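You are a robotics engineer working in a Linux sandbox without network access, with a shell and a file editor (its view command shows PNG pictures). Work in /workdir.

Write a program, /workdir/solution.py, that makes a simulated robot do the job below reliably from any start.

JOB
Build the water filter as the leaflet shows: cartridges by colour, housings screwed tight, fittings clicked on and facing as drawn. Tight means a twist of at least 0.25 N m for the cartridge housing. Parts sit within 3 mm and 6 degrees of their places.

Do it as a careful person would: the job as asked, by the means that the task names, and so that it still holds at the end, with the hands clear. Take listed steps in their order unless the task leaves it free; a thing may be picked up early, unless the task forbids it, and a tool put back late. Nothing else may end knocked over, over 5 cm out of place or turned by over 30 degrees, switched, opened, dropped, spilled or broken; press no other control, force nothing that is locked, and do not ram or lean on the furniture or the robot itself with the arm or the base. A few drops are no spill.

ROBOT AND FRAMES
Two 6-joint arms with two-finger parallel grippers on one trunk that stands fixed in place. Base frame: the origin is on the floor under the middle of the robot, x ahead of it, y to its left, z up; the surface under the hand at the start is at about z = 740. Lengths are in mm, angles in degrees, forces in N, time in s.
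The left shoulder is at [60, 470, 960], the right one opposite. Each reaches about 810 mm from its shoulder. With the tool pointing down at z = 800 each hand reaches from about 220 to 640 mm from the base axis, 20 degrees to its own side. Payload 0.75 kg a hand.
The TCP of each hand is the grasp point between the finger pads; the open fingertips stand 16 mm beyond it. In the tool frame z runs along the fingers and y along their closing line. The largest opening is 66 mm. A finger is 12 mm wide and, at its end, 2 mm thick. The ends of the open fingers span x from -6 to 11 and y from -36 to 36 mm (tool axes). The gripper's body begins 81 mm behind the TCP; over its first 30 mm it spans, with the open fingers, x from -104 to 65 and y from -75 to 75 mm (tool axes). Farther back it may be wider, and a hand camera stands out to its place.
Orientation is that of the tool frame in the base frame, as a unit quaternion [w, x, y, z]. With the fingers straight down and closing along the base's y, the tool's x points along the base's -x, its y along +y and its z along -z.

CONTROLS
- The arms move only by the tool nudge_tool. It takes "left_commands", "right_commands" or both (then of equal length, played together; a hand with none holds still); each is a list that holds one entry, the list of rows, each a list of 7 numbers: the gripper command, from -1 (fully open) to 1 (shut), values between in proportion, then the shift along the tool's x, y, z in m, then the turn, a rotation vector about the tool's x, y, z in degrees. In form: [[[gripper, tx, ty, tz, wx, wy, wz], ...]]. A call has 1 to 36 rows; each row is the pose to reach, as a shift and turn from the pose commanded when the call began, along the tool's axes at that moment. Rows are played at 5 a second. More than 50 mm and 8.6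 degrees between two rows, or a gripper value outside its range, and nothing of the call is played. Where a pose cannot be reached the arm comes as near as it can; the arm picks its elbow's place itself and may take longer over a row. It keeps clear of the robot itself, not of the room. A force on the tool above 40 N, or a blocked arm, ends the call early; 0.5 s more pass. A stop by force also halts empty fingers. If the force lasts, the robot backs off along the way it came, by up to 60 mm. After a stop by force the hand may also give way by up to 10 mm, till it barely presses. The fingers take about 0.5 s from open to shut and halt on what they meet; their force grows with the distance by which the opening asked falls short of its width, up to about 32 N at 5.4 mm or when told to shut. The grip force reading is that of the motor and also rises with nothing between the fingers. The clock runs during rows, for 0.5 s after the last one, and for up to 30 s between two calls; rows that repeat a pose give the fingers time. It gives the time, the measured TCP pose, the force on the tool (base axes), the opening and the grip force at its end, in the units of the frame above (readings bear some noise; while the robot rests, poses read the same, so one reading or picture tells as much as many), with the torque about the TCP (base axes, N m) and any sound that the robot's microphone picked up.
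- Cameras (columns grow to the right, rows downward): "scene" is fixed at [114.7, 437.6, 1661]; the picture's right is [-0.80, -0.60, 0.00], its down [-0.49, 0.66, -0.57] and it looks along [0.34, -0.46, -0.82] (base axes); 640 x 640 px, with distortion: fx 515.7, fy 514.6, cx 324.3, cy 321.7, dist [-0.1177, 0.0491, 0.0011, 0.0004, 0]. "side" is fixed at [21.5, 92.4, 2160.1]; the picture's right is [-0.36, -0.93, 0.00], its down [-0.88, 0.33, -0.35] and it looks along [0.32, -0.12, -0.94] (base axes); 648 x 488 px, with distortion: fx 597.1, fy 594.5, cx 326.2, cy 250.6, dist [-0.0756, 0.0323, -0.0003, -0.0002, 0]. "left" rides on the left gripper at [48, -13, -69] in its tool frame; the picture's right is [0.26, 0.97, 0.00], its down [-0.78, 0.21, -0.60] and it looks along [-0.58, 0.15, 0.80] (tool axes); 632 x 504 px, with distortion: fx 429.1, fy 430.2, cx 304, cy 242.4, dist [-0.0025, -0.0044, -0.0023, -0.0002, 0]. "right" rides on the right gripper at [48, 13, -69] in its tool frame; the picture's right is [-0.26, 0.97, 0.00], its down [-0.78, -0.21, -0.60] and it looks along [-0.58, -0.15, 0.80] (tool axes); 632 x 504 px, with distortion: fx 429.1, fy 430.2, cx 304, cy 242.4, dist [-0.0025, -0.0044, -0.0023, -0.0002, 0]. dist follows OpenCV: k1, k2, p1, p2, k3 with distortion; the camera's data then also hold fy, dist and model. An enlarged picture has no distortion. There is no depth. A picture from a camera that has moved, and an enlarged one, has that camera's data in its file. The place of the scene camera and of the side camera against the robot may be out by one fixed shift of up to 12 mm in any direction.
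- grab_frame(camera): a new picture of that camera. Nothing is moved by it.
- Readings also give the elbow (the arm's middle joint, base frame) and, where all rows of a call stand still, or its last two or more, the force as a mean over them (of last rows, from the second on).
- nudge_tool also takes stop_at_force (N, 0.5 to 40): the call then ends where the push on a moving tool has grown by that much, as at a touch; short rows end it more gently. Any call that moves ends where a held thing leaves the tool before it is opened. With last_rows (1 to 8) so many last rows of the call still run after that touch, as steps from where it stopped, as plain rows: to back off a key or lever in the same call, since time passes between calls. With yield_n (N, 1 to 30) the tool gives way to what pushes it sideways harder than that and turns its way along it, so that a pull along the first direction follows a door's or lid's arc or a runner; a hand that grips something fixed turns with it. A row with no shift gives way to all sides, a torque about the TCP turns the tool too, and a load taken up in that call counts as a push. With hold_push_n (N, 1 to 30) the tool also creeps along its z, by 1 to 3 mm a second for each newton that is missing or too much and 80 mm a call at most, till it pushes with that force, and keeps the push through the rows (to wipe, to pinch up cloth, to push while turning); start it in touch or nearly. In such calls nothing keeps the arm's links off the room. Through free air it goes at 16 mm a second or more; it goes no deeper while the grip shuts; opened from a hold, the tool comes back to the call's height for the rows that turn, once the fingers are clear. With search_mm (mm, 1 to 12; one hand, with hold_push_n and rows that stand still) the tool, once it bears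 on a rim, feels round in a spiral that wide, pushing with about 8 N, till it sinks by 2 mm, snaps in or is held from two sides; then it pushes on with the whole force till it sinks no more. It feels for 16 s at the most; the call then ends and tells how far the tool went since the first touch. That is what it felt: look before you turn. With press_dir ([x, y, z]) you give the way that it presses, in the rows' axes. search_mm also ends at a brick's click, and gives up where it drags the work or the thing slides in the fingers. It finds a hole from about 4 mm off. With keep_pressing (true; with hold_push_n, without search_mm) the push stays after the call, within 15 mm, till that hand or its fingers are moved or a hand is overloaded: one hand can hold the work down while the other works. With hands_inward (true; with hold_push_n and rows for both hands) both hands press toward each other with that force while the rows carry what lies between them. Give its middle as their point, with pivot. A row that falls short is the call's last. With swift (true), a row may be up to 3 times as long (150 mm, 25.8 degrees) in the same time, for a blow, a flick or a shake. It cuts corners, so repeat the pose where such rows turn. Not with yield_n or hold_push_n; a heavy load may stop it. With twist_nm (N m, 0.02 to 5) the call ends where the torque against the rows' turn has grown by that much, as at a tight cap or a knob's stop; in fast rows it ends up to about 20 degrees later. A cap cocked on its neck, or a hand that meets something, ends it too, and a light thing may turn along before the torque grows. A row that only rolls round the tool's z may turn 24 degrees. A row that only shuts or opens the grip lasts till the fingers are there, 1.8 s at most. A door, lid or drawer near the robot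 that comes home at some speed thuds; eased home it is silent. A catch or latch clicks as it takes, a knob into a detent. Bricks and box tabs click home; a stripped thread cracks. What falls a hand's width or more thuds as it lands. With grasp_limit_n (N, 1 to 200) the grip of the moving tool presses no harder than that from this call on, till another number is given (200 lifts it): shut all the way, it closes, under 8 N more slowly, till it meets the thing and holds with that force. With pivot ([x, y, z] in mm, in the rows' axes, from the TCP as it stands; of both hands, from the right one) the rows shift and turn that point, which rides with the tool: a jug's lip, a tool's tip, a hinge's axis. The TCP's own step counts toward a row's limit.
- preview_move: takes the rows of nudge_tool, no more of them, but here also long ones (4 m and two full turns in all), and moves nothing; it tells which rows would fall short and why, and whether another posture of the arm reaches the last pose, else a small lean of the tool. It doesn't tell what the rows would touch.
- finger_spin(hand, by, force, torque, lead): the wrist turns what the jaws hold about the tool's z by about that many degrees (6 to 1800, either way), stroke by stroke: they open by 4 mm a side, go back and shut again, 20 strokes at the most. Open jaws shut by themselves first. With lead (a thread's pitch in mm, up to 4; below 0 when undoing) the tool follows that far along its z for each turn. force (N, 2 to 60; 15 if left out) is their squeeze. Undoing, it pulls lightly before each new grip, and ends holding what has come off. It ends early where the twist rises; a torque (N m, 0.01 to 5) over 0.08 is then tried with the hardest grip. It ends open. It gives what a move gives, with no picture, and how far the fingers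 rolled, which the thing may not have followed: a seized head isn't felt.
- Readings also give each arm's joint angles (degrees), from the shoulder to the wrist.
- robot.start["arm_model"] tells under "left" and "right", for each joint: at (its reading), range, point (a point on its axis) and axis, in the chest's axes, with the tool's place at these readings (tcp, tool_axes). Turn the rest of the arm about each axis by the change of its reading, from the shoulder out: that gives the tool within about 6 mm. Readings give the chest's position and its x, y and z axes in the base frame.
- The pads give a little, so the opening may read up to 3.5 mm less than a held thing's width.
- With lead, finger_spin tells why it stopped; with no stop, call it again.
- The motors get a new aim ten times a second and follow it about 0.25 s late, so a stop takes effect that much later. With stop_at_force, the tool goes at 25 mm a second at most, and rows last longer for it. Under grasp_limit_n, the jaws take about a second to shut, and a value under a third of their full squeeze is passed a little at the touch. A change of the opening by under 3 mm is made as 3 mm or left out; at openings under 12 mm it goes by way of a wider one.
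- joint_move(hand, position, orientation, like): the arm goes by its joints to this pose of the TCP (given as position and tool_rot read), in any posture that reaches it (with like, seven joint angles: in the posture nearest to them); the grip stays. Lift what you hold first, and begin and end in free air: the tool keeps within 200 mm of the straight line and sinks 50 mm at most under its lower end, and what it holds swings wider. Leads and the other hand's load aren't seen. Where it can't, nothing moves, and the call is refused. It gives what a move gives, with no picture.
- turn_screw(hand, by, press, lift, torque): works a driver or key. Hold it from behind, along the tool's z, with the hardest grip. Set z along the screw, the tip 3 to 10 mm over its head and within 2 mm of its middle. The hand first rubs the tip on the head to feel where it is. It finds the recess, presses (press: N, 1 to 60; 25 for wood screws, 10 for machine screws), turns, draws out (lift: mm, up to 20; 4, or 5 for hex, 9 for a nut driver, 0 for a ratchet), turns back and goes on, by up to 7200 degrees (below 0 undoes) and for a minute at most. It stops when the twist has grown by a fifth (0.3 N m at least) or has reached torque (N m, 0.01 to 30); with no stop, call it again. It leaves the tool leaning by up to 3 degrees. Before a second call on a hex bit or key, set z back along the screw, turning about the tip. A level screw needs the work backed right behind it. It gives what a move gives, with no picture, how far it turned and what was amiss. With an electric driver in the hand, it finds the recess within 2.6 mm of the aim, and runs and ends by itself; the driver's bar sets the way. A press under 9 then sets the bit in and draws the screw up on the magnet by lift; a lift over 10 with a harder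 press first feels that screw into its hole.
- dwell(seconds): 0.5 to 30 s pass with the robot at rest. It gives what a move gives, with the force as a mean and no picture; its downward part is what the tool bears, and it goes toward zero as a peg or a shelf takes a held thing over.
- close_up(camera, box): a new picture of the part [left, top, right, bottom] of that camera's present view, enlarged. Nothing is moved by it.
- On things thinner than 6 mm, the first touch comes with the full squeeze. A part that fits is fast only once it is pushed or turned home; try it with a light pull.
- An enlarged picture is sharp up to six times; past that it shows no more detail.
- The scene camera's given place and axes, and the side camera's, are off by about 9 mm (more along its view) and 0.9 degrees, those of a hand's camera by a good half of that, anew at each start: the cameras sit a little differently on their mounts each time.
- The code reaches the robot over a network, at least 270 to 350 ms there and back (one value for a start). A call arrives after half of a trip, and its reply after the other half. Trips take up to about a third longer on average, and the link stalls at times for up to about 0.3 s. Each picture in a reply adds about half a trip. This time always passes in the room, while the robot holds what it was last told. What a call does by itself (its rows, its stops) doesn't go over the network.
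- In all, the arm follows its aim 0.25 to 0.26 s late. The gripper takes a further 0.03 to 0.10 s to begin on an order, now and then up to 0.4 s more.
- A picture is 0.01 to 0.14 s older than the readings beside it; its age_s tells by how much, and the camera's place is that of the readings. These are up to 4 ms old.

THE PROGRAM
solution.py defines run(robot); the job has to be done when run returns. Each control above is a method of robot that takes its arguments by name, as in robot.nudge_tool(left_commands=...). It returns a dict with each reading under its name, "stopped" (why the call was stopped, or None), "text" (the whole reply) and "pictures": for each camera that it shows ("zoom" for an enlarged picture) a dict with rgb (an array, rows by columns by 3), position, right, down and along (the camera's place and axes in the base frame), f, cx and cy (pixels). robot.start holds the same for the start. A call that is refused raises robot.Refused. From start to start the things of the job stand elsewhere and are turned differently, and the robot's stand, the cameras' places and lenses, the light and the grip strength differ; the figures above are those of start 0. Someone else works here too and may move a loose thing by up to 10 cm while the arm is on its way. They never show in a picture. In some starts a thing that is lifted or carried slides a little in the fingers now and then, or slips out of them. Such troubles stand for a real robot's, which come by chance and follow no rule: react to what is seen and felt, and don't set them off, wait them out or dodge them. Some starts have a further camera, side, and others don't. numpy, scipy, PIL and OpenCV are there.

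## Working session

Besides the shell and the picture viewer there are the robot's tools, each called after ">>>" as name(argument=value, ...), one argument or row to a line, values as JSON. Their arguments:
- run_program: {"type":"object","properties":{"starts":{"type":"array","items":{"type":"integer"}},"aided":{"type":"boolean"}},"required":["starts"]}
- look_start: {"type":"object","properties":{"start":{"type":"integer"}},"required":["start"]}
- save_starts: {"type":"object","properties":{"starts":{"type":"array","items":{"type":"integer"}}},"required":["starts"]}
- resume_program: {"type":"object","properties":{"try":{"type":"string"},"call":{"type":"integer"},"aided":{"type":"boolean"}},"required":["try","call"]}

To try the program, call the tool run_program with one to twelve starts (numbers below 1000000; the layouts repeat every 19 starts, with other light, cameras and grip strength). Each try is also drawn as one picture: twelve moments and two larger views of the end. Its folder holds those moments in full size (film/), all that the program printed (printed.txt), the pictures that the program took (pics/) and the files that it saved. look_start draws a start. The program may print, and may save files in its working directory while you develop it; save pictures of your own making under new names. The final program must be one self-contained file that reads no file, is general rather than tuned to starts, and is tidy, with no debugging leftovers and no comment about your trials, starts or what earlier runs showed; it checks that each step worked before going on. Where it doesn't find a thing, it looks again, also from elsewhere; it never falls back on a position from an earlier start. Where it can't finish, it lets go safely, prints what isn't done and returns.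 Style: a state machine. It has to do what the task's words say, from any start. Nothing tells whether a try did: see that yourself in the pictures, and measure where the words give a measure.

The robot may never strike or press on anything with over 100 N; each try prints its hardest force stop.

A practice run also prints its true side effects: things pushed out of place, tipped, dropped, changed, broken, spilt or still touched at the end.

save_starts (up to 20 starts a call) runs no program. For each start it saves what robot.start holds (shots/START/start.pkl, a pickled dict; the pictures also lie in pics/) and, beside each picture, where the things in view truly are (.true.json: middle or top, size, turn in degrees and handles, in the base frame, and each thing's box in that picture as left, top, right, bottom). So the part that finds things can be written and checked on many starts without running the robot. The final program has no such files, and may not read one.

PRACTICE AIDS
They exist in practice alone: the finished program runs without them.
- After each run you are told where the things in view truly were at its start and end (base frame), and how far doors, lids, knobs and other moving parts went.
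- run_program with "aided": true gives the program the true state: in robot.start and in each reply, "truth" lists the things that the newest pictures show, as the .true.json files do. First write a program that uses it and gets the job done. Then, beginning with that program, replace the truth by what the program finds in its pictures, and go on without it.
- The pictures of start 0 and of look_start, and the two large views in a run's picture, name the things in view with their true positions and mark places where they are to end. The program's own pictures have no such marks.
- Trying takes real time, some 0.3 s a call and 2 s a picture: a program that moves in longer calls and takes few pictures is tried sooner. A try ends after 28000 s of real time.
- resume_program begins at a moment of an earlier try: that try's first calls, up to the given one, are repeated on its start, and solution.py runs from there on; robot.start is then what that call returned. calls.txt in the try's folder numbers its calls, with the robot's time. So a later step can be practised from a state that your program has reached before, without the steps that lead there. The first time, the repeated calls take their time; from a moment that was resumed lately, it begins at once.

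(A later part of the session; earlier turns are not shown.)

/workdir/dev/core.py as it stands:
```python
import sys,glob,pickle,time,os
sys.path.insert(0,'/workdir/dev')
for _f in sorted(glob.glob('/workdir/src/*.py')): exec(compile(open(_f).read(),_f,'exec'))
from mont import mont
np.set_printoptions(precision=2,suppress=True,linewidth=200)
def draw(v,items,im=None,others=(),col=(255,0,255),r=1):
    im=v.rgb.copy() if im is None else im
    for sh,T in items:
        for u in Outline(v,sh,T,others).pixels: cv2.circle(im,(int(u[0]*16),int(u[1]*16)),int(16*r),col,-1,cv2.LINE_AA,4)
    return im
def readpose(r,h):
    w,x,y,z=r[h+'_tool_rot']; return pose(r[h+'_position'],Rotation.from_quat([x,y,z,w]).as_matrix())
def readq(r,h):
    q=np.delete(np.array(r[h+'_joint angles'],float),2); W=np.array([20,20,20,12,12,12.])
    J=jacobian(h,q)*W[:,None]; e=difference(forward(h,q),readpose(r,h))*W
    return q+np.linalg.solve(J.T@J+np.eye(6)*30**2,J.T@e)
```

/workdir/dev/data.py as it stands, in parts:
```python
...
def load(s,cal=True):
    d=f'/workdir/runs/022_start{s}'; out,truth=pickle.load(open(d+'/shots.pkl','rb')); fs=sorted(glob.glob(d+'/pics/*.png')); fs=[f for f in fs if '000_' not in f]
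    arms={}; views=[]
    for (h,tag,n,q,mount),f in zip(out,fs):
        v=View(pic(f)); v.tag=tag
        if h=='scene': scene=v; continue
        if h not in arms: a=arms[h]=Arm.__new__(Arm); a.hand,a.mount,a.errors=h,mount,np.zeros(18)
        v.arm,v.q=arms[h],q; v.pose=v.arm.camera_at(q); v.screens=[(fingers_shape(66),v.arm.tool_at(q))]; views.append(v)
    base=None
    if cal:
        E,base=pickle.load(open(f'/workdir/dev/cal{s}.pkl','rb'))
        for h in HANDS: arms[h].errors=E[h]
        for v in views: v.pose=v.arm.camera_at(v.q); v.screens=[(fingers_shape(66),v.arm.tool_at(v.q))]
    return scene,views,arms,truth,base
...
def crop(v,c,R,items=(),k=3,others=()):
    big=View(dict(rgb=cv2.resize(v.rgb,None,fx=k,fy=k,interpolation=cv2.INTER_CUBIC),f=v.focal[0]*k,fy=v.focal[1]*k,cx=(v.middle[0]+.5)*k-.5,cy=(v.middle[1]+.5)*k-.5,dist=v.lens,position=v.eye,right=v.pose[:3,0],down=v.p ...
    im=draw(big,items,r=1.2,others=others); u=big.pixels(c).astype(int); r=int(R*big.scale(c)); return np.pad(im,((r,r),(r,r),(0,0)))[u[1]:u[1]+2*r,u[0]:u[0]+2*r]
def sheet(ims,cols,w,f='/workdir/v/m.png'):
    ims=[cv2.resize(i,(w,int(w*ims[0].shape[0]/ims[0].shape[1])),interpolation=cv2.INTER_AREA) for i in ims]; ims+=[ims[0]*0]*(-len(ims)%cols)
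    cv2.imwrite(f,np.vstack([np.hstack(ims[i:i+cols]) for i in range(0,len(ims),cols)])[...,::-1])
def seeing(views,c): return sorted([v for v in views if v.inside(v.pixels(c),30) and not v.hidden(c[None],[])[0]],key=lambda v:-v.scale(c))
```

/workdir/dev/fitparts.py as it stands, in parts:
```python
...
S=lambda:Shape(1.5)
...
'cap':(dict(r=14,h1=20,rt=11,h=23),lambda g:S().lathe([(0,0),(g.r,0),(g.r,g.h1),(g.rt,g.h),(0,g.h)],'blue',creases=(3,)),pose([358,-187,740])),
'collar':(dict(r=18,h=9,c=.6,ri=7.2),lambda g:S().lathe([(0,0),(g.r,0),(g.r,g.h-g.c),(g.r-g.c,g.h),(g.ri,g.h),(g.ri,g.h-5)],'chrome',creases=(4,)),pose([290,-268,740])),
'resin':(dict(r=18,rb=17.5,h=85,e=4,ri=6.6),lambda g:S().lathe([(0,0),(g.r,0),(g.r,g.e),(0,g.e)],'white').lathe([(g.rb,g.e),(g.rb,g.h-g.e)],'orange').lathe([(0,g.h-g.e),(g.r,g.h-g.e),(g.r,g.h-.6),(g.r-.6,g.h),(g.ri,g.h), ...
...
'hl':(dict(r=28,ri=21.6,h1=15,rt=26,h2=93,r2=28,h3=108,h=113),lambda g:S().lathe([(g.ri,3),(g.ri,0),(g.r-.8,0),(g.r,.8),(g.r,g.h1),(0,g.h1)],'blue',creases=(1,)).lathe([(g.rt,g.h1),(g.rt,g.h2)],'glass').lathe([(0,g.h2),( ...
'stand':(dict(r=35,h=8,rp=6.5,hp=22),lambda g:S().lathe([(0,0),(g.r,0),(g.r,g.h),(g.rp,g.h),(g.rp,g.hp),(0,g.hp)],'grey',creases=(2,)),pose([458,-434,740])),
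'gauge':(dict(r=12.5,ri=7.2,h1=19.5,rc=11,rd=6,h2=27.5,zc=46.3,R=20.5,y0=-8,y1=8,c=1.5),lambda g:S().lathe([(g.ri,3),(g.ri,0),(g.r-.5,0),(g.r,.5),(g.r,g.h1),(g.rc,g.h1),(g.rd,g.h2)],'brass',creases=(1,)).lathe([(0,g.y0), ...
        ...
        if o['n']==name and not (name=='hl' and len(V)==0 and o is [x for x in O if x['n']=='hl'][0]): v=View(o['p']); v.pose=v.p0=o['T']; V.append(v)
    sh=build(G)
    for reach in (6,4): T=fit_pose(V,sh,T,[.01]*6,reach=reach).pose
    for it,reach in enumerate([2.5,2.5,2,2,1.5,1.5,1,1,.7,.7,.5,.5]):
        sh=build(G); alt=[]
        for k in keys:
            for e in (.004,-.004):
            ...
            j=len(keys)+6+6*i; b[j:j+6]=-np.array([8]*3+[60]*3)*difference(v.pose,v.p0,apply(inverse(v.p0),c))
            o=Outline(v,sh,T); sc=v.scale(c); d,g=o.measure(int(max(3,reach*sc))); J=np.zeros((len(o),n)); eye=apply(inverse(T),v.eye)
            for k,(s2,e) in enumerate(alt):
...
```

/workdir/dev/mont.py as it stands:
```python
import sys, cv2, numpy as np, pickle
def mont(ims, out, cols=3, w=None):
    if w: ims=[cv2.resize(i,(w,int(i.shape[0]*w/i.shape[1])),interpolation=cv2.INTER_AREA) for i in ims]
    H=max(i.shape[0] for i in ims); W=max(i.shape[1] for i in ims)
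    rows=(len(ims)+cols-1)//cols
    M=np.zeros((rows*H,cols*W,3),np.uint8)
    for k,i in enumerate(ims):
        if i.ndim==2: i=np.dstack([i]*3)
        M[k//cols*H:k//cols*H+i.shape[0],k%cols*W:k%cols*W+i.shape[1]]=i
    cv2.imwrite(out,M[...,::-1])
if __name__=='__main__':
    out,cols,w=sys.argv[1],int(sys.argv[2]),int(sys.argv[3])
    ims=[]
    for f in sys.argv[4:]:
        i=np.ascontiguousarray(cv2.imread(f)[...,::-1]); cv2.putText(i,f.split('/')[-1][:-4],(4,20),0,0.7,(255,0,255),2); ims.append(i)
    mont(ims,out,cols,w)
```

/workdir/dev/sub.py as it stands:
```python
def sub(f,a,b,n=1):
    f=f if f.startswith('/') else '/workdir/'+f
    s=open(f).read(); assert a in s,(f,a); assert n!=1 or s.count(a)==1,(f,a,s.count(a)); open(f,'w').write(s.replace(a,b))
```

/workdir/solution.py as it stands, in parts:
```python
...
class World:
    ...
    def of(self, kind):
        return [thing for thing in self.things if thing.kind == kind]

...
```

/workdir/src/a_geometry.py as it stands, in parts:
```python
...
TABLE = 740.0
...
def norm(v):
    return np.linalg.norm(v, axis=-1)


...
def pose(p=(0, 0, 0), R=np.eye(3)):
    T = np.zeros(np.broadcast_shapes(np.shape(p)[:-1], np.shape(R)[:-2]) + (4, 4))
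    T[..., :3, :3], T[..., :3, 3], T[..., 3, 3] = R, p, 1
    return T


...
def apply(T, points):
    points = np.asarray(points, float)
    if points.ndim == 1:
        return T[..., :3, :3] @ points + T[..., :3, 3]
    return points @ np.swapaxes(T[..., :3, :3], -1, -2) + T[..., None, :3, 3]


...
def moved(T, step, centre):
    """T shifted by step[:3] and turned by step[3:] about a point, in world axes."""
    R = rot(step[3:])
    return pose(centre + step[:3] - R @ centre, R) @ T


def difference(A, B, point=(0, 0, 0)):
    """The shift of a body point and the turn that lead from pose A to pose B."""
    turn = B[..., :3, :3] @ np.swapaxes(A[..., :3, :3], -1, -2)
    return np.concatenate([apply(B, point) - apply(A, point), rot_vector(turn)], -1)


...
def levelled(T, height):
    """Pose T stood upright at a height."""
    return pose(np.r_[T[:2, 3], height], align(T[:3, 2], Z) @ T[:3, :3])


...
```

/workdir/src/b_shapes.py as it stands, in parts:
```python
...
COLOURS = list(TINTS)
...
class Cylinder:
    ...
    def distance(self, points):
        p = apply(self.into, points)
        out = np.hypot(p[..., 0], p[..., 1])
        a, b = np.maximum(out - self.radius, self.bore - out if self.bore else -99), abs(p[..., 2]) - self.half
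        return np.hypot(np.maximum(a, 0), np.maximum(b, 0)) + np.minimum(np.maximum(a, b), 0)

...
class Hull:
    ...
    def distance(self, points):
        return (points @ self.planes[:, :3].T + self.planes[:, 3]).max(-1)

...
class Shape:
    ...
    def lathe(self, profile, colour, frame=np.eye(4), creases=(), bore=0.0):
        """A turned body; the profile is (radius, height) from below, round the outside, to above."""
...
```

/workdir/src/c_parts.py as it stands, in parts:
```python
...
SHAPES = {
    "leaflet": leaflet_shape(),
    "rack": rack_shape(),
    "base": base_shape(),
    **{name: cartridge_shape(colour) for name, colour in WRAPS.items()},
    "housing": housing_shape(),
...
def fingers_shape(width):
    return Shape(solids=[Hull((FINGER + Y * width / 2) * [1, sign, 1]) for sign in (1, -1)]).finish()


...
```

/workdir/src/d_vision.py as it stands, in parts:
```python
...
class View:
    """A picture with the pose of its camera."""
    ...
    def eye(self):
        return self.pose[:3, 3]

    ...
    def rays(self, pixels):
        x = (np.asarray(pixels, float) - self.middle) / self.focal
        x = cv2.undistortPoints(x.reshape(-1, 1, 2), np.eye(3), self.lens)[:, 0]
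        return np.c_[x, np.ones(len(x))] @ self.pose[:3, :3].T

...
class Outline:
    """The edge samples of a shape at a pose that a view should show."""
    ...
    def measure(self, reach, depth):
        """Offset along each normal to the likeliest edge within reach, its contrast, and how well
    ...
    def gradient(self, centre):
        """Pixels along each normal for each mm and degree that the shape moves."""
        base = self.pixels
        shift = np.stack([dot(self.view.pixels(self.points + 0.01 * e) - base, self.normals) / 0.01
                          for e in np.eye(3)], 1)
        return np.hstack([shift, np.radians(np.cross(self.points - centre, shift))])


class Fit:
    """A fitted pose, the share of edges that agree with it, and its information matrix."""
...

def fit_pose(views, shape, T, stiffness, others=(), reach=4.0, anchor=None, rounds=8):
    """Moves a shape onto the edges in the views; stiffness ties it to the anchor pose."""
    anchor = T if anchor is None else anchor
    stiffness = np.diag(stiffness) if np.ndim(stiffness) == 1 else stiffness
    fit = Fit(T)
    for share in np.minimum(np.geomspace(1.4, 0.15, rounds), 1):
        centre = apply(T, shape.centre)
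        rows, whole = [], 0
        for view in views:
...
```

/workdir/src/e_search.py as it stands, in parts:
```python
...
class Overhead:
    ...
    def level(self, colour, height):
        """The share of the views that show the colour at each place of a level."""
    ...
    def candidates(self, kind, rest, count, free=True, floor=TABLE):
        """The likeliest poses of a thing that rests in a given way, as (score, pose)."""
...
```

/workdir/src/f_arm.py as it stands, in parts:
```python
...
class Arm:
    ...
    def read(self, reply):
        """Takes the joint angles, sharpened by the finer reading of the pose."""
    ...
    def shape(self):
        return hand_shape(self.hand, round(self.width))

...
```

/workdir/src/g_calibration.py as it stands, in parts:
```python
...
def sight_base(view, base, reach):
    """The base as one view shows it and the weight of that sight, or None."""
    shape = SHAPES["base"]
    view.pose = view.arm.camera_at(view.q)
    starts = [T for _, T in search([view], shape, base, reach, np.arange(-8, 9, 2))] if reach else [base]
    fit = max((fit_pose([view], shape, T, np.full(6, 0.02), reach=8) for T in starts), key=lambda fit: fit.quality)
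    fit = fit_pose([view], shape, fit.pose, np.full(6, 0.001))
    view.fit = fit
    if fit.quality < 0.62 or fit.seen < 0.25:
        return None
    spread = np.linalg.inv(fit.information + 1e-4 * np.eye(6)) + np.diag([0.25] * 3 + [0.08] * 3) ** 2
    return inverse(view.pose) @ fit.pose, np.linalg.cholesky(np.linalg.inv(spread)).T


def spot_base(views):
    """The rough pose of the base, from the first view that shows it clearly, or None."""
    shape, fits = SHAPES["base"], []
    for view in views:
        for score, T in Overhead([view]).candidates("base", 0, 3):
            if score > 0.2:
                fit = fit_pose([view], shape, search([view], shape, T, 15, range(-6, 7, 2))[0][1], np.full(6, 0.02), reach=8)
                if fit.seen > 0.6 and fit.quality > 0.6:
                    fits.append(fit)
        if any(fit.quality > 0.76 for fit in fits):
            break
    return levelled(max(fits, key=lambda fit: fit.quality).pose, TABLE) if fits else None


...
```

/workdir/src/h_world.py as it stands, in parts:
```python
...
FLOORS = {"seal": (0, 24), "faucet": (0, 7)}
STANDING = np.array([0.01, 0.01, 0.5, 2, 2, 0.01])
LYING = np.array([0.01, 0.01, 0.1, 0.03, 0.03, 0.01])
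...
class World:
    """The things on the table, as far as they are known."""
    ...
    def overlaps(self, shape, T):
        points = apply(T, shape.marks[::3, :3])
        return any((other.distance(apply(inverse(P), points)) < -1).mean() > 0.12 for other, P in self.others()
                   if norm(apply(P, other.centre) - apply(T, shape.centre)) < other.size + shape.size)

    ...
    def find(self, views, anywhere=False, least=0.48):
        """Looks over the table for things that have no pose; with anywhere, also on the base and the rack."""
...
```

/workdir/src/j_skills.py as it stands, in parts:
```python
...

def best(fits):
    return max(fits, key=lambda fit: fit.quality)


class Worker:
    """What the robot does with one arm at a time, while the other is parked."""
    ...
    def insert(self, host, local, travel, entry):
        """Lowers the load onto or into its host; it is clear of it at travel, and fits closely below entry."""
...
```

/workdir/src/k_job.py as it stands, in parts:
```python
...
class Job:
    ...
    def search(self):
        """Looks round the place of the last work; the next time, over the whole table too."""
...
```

View /workdir/v/m.png

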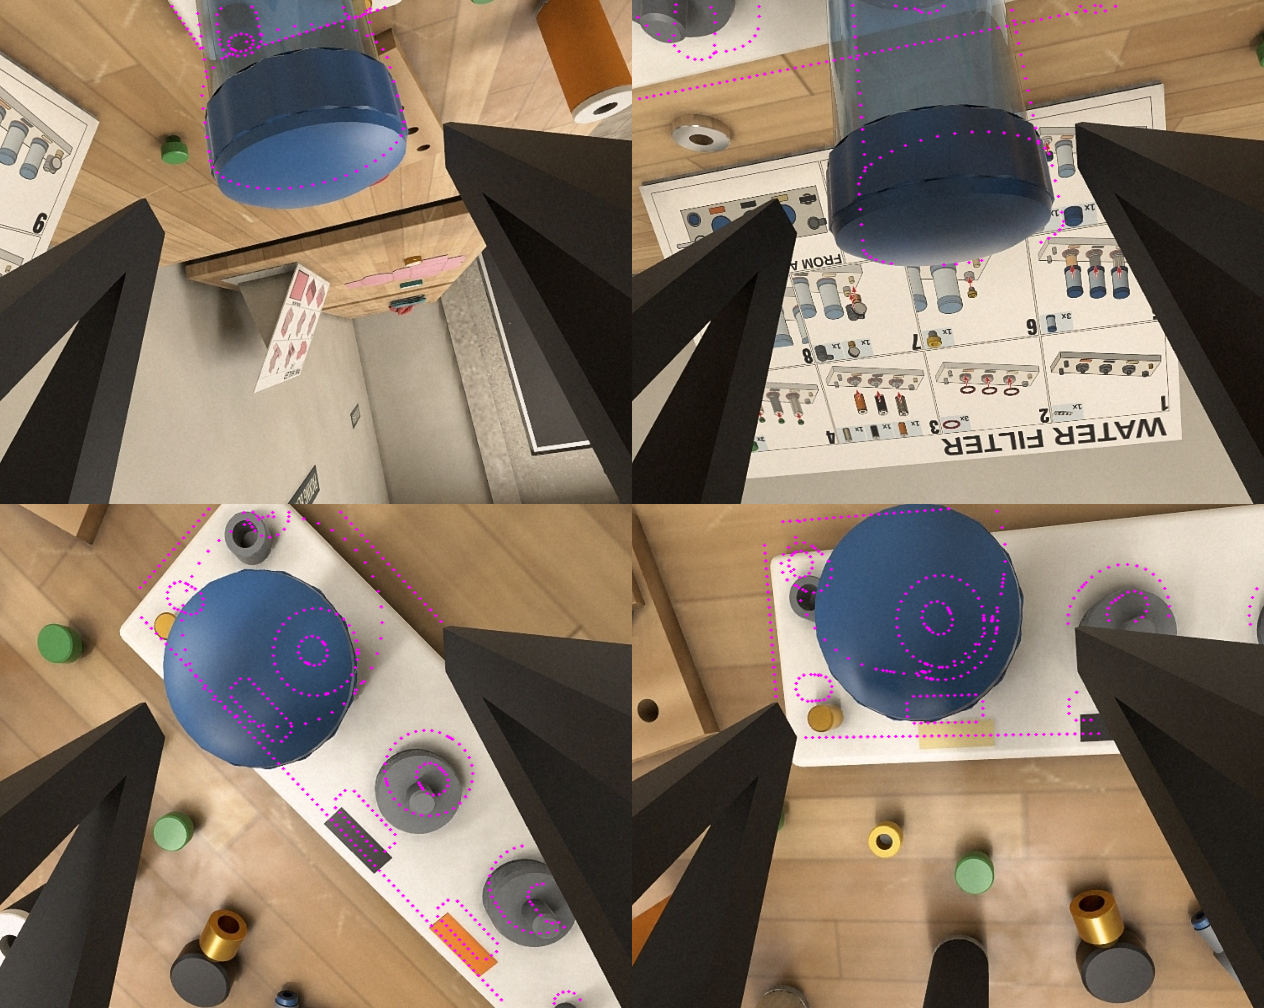

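```bash
cd /workdir && cat >> dev/lk.py <<'E'
def finds(run,n=None):
    f=sorted(glob.glob(f'/workdir/runs/{run}*/find*.pkl'))[0] if n is None else glob.glob(f'/workdir/runs/{run}*/find{n:04d}.pkl')[0]
    d=pickle.load(open(f,'rb')); views=[]
    for L in d['views']:
        T=L['pose']; v=View(dict(rgb=cv2.imdecode(L['jpg'],1)[...,::-1],f=L['focal'][0],fy=L['focal'][1],cx=L['middle'][0],cy=L['middle'][1],dist=L['lens'],position=T[:3,3],right=T[:3,0],down=T[:3,1],along=T[:3,2]))
        v.screens=[(fingers_shape(w),P) for w,P in L['screens']]; views.append(v)
    W=World(); W.inland=d['inland']
    for t,(k,P) in zip(W.things,d['things']): t.pose=P
    return views,W,d['args']
E
cat > /tmp/q.py <<'E'
import sys; sys.path.insert(0,'/workdir/dev')
from lk import *
from data import sheet,crop,seeing
import core
old=World.sightings
def new(s,o,kind,*a):
    r=old(s,o,kind,*a)
    if kind=='faucet':
        print([(apply(f.pose,SHAPES[kind].centre).round().tolist(),round(f.quality,2),round(f.seen,1),s.overlaps(SHAPES[kind],f.pose)) for f in r[:6]]); global R,O; R=r;O=o
    return r
World.sightings=new
ims=[]
for run,c in (('034_start37',[413,-447,753]),('034_start46',[440,-370,755])):
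    views,W,a=finds(run); W.find(views); c=np.array(c,float)
    print([(round(float(sc),2),apply(T,SHAPES['faucet'].centre).round().tolist()) for r in (1,2) for sc,T in O.candidates('faucet',r,4,W.inland>20)])
    for v in seeing(views,c)[:3]: ims.append(crop(v,c,130,[(SHAPES['faucet'],R[0].pose)]))
    ims.append(cv2.cvtColor(np.uint8(O.level(COLOURS.index('chrome'),748.0)*255)[20:120,60:160][::-1,::-1],cv2.COLOR_GRAY2RGB))
sheet(ims,4,400)
E
python3 /tmp/q.py
```

```text
[([413.0, -445.0, 757.0], np.float64(0.77), 3.0, False), ([392.0, -440.0, 811.0], np.float64(0.41), 3.0, False), ([390.0, -439.0, 805.0], np.float64(0.41), 3.0, False), ([450.0, -378.0, 804.0], np.float64(0.36), 3.3, False), ([444.0, -381.0, 812.0], np.float64(0.35), 3.2, False), ([342.0, -432.0, 804.0], np.float64(0.37), 2.8, False)]
[(0.54, [420.0, -436.0, 752.0]), (0.45, [476.0, -356.0, 752.0]), (0.44, [264.0, -652.0, 752.0]), (0.42, [424.0, -356.0, 752.0]), (0.47, [424.0, -352.0, 752.0]), (0.46, [576.0, -652.0, 752.0]), (0.46, [404.0, -436.0, 752.0]), (0.46, [492.0, -420.0, 752.0])]
[([345.0, -304.0, 755.0], np.float64(0.65), 2.7, False), ([346.0, -304.0, 753.0], np.float64(0.62), 2.7, False), ([255.0, 473.0, 761.0], np.float64(0.49), 2.3, False), ([306.0, -261.0, 812.0], np.float64(0.36), 3.3, False), ([370.0, -272.0, 805.0], np.float64(0.28), 3.0, False), ([388.0, -286.0, 811.0], np.float64(0.29), 2.8, False)]
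[(0.5, [236.0, 304.0, 752.0]), (0.45, [256.0, -660.0, 752.0]), (0.45, [248.0, -400.0, 752.0]), (0.43, [240.0, 484.0, 752.0]), (0.43, [696.0, 656.0, 752.0]), (0.43, [352.0, -660.0, 752.0]), (0.42, [400.0, -660.0, 752.0]), (0.41, [304.0, -660.0, 752.0])]
```

View /workdir/v/m.png

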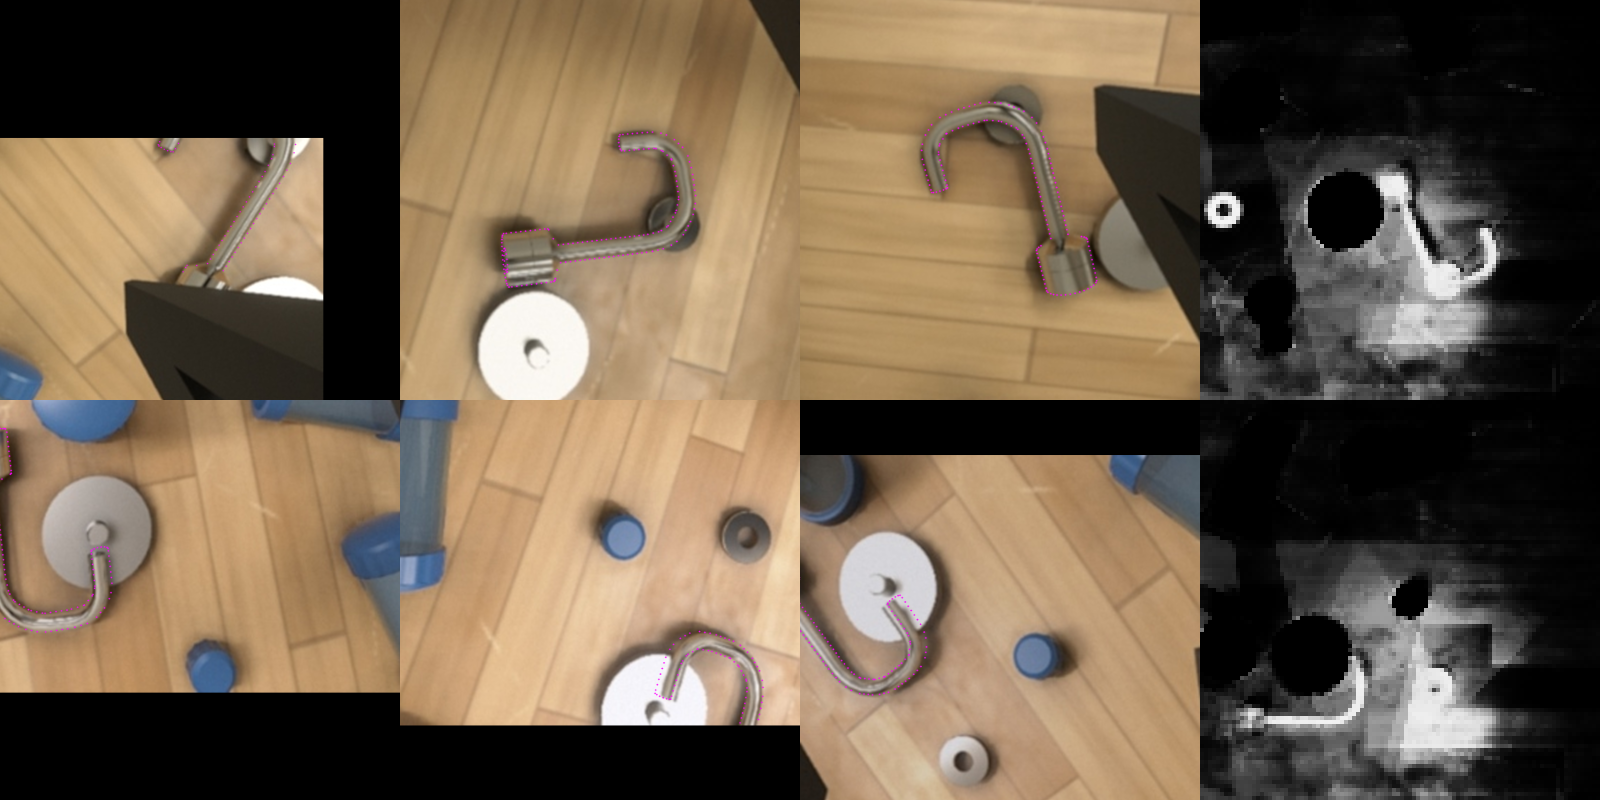

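```bash
cd /workdir && cat > /tmp/q.py <<'E'
import sys; sys.path.insert(0,'/workdir/dev')
from lk import *
old=World.sightings
def new(s,o,kind,*a):
    r=old(s,o,kind,*a)
    if kind=='faucet': print([(apply(f.pose,SHAPES[kind].centre).round().tolist(),round(float(f.quality),2),round(f.seen,1),s.overlaps(SHAPES[kind],f.pose)) for f in r[:3]],len(r))
    return r
World.sightings=new
run='034_start37'
views,W,a=finds(run); W.find(views); print(W.of('faucet')[0].pose is None,a)
views,W,a=finds(run); fs=[f for f in sorted(glob.glob(f'/workdir/runs/{run}/pics/*.png')) if '000_' not in f]; print(len(views),len(fs),fs[:2])
for v,f in zip(views,fs):
    im=cv2.imread(f)[...,::-1]; assert abs(im.astype(int)-v.rgb).mean()<5
    v.rgb=np.ascontiguousarray(im)
W.find(views); print(W.of('faucet')[0].pose is None)
E
python3 /tmp/q.py; grep -n "^KIT\|^FLOORS\|^LAST\|^LOOKS\|^FR\b\|^def top\|^def pack\|^def log\|^def overlay\|^def patch" solution.py
```

```text
[([413.0, -445.0, 757.0], 0.77, 3.0, False), ([392.0, -440.0, 811.0], 0.41, 3.0, False), ([390.0, -439.0, 805.0], 0.41, 3.0, False)] 24
False ()
32 52 ['/workdir/runs/034_start37/pics/006_left.png', '/workdir/runs/034_start37/pics/008_left.png']
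[([392.0, -440.0, 811.0], 0.43, 3.0, False), ([390.0, -439.0, 805.0], 0.41, 3.0, False), ([449.0, -375.0, 805.0], 0.38, 3.3, False)] 24
True
1190:KIT = ["base", "leaflet", "rack", "seal", "housing", "plug", "cap", "gauge", "strainer", "resin", "carbon",
1193:FLOORS = {"seal": (0, 24), "faucet": (0, 7)}
2187:def log(*a): print(f"{DEV['n']:4d} {DEV['t']:5.0f}",*a,file=LOGF,flush=True)
2188:def overlay(v,items,name,others=()):
2222:def patch(cls,name):
2233:def top(key):
2235:FR=[]; LOOKS=[]
2301:def pack(v): return dict(pose=v.pose,screens=[(round(v.arm.width),v.screens[0][1])],hand=v.arm.hand,q=v.q,jpg=cv2.imencode('.jpg',v.rgb[...,::-1],[cv2.IMWRITE_JPEG_QUALITY,97])[1],focal=v.focal,middle=v.middle,lens=v.lens)
```

```bash
cd /workdir && cat > /tmp/e.py <<'E'
import sys; sys.path.insert(0,'dev')
from sub import sub
import re
def between(f,a,b,new):
    s=open(f).read(); i=s.index(a); j=s.index(b,i) if b else len(s); open(f,'w').write(s[:i]+new+s[j:])
between('src/d_vision.py','def fit_pose(',None,'''def fit_pose(views, shape, T, stiffness, others=(), reach=4.0, anchor=None, rounds=8, pivot=None):
    """Moves a shape onto the edges in the views; stiffness ties it, about a pivot, to the anchor pose.
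    The outline may also swell a little, so that its size is not taken for its distance."""
    anchor, pivot = T if anchor is None else anchor, shape.centre if pivot is None else pivot
    stiffness = np.diag(np.r_[stiffness, 16] + 1e-3)
    fit = Fit(T)
    for share in np.minimum(np.geomspace(1.4, 0.15, rounds), 1):
        centre = apply(T, pivot)
        rows, whole = [], 0
        for view in views:
            outline = Outline(view, shape, T, others)
            whole += outline.whole
            if len(outline):
                scale = view.scale(apply(T, shape.centre))
                span = int(np.clip(reach * share * scale, 3, 30))
                fine = max(1.0, 0.3 * scale)
                sizes = np.tile([scale, max(span / 4, 0.8 * fine), fine], (len(outline), 1))
                rows.append(np.c_[outline.gradient(centre), sizes, *outline.measure(span, int(2.5 + 0.6 * scale))])
        if sum(map(len, rows)) < 10:
            return Fit(T)
        rows = np.vstack(rows)
        J, (spread, fine, offset, contrast, colour) = rows[:, :7], rows[:, 7:].T
        pull = stiffness @ np.r_[difference(T, anchor, pivot), 0]
        step = np.zeros(7)
        for _ in range(4):
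            weight = np.minimum(contrast / 20, 1) * (0.3 + 0.7 * colour) / 4 / (spread ** 2 + (offset - J @ step) ** 2)
            information = J.T @ (J * weight[:, None])
            step = np.linalg.solve(information + stiffness, J.T @ (weight * offset) + pull)
        T = moved(T, step[:6], centre)
        agree = (abs(offset - J @ step) < 1.2 * fine) & (contrast > 6)
        fit = Fit(T, (agree * (0.4 + 0.6 * colour)).mean(), len(rows) / whole, information[:6, :6])
    return fit


def best(fits):
    return max(fits, key=lambda fit: fit.quality)
''')
sub('src/j_skills.py','''def best(fits):
    return max(fits, key=lambda fit: fit.quality)


''','')
sub('src/g_calibration.py','''    fit = max((fit_pose([view], shape, T, np.full(6, 0.02), reach=8) for T in starts), key=lambda fit: fit.quality)
''','''    fit = best(fit_pose([view], shape, T, np.full(6, 0.02), reach=8) for T in starts)
''')
sub('src/g_calibration.py','    view.fit = fit\n','')
sub('src/g_calibration.py','levelled(max(fits, key=lambda fit: fit.quality).pose, TABLE)','levelled(best(fits).pose, TABLE)')
sub('src/h_world.py','STANDING = np.array([0.01, 0.01, 0.5, 2, 2, 0.01])','STANDING = np.array([0.01, 0.01, 2, 8, 8, 0.01])')
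E
python3 /tmp/e.py; grep -n "view.fit\|\.fit\b" dev/*.py | head -3; cat src/a_geometry.py | sed -n 1,110p
```

```text
dev/t.py:7:    print('  ',' '.join(f"{v.fit.quality:.2f}/{v.fit.seen:.1f}{'' if v in good else '!'}" for v in views if v.fit.seen>.25))
"""Builds the water filter of the leaflet with two arms.

Lengths are in mm and angles in degrees. A pose is a 4 x 4 matrix.
"""
from functools import lru_cache
from itertools import product

import cv2
import numpy as np
from scipy.optimize import least_squares
from scipy.spatial import ConvexHull
from scipy.spatial.transform import Rotation

TABLE = 740.0
X, Y, Z = np.eye(3)
HANDS = ("left", "right")


# ---------------------------------------------------------------- geometry

def norm(v):
    return np.linalg.norm(v, axis=-1)


def unit(v):
    v = np.asarray(v, float)
    return v / (norm(v)[..., None] + 1e-12)


def dot(a, b):
    return (a * b).sum(-1)


def angle(a, b):
    return np.degrees(np.arccos(np.clip(dot(unit(a), unit(b)), -1, 1)))


def wrap(degrees):
    return (degrees + 180) % 360 - 180


def rot(vector):
    """Rotation matrix of a rotation vector."""
    return Rotation.from_rotvec(np.radians(vector)).as_matrix()


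def rot_vector(R):
    return np.degrees(Rotation.from_matrix(R[..., :3, :3]).as_rotvec())


def about(axis, degrees):
    """Rotation matrices about axis 0, 1 or 2."""
    a = np.radians(degrees)
    i, j = (axis + 1) % 3, (axis + 2) % 3
    R = np.zeros(np.shape(a) + (3, 3))
    R[..., axis, axis] = 1
    R[..., i, i] = R[..., j, j] = np.cos(a)
    R[..., j, i] = np.sin(a)
    R[..., i, j] = -np.sin(a)
    return R


def pose(p=(0, 0, 0), R=np.eye(3)):
    T = np.zeros(np.broadcast_shapes(np.shape(p)[:-1], np.shape(R)[:-2]) + (4, 4))
    T[..., :3, :3], T[..., :3, 3], T[..., 3, 3] = R, p, 1
    return T


def inverse(T):
    R = np.swapaxes(T[..., :3, :3], -1, -2)
    return pose(-(R @ T[..., :3, 3:])[..., 0], R)


def apply(T, points):
    points = np.asarray(points, float)
    if points.ndim == 1:
        return T[..., :3, :3] @ points + T[..., :3, 3]
    return points @ np.swapaxes(T[..., :3, :3], -1, -2) + T[..., None, :3, 3]


def shifted(T, shift):
    return pose(shift) @ T


def moved(T, step, centre):
    """T shifted by step[:3] and turned by step[3:] about a point, in world axes."""
    R = rot(step[3:])
    return pose(centre + step[:3] - R @ centre, R) @ T


def difference(A, B, point=(0, 0, 0)):
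    """The shift of a body point and the turn that lead from pose A to pose B."""
    turn = B[..., :3, :3] @ np.swapaxes(A[..., :3, :3], -1, -2)
    return np.concatenate([apply(B, point) - apply(A, point), rot_vector(turn)], -1)


def align(a, b):
    """The smallest rotation that takes direction a to direction b."""
    axis = np.cross(a, b)
    if norm(axis) < 1e-9:
        axis = np.cross(a, [0.3, 0.5, 0.8])
    return rot(unit(axis) * angle(a, b))


def levelled(T, height):
    """Pose T stood upright at a height."""
    return pose(np.r_[T[:2, 3], height], align(T[:3, 2], Z) @ T[:3, :3])


def heading(v):
```

```bash
cd /workdir && python3 - <<'E'
import sys; sys.path.insert(0,'dev')
from sub import sub
sub('dev/fitparts.py','d,g=o.measure(int(max(3,reach*sc)))','d,g,_=o.measure(int(max(3,reach*sc)),3)')
sub('dev/fitparts.py',"'stand':","""'hs':(dict(r=27.7,h1=14,rt=25.2,h2=91.3,r2=27.5,h3=106.5,r4=25.5,h4=109.6,h5=112,h=113.2),lambda g:S().lathe([(21.6,3),(21.6,0),(g.r-.8,0),(g.r,.8),(g.r,g.h1),(0,g.h1)],'blue',creases=(1,)).lathe([(g.rt,g.h1),(g.rt,g.h2)],'glass').lathe([(0,g.h2),(g.r2,g.h2),(g.r2,g.h3),(g.r4,g.h4),(16,g.h5),(0,g.h)],'blue',creases=(2,)),None),
'stand':""")
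sub('dev/fitparts.py',"    sh=build(G)\n    for reach","""    sh=build(G)
    if T is None:
        A=sum(np.eye(3)-np.outer(v.rays([v.size/2])[0],v.rays([v.size/2])[0])/norm(v.rays([v.size/2])[0])**2 for v in V); b=sum((np.eye(3)-np.outer(v.rays([v.size/2])[0],v.rays([v.size/2])[0])/norm(v.rays([v.size/2])[0])**2)@v.eye for v in V)
        T=pose(np.r_[np.linalg.solve(A,b)[:2],740]); T=search(V,sh,T,40)[0][1]
    for reach""")
sub('dev/fitparts.py',"[(0,0),(g.r,0),(g.r,g.h-g.c),(g.r-g.c,g.h),(g.ri,g.h),(g.ri,g.h-5)],'chrome',creases=(4,))","[(0,0),(g.r,0),(g.r,g.h-.5),(g.r-g.c,g.h),(g.ri,g.h),(g.ri,g.h-5)],'chrome',creases=(3,4))")
E
python3 dev/fitparts.py hs collar cap faucet
```

```text
hs {'r': 27.8, 'h1': 14.3, 'rt': 25.4, 'h2': 91.7, 'r2': 27.6, 'h3': 106.9, 'r4': 26.0, 'h4': 110.8, 'h5': 112.0, 'h': 113.2} [0.77 0.68 0.65 0.67] 
   p [ 501.   -347.68  739.93] z [-0.  0.  1.] x [ 1. -0.  0.]
collar {'r': 17.5, 'h': 9.0, 'c': -0.0, 'ri': 7.3} [0.94 0.96 0.74 0.93] 
   p [ 289.14 -267.21  739.54] z [-0.01 -0.    1.  ] x [ 1.   -0.    0.01]
cap {'r': 14.5, 'h1': 21.2, 'rt': 11.0, 'h': 24.8} [0.9  0.74 0.9  0.86] 
   p [ 351.1  -184.56  740.15] z [0.01 0.   1.  ] x [ 1.   -0.   -0.01]
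faucet {'r': 16.1, 'ri': 7.0, 'h1': 28.1, 'h2': 32.6, 'rt': 5.3, 'x1': 0.0, 'z1': 92.1, 'x2': 1.1, 'z2': 103.5, 'x3': 4.1, 'z3': 111.0, 'x4': 14.9, 'z4': 119.2, 'x5': 24.6, 'z5': 123.4, 'x6': 42.5, 'z6': 123.9, 'x7': 54.8, 'z7': 122.3, 'x8': 62.5, 'z8': 114.7, 'x9': 65.2, 'z9': 107.4, 'x10': 65.4, 'z10': 96.9, 'z11': 83.7} [0.61 0.73 0.59 0.47] 
   p [ 439.94 -538.18  758.79] z [ 0.87 -0.47 -0.1 ] x [ 0.48  0.88 -0.  ]
```

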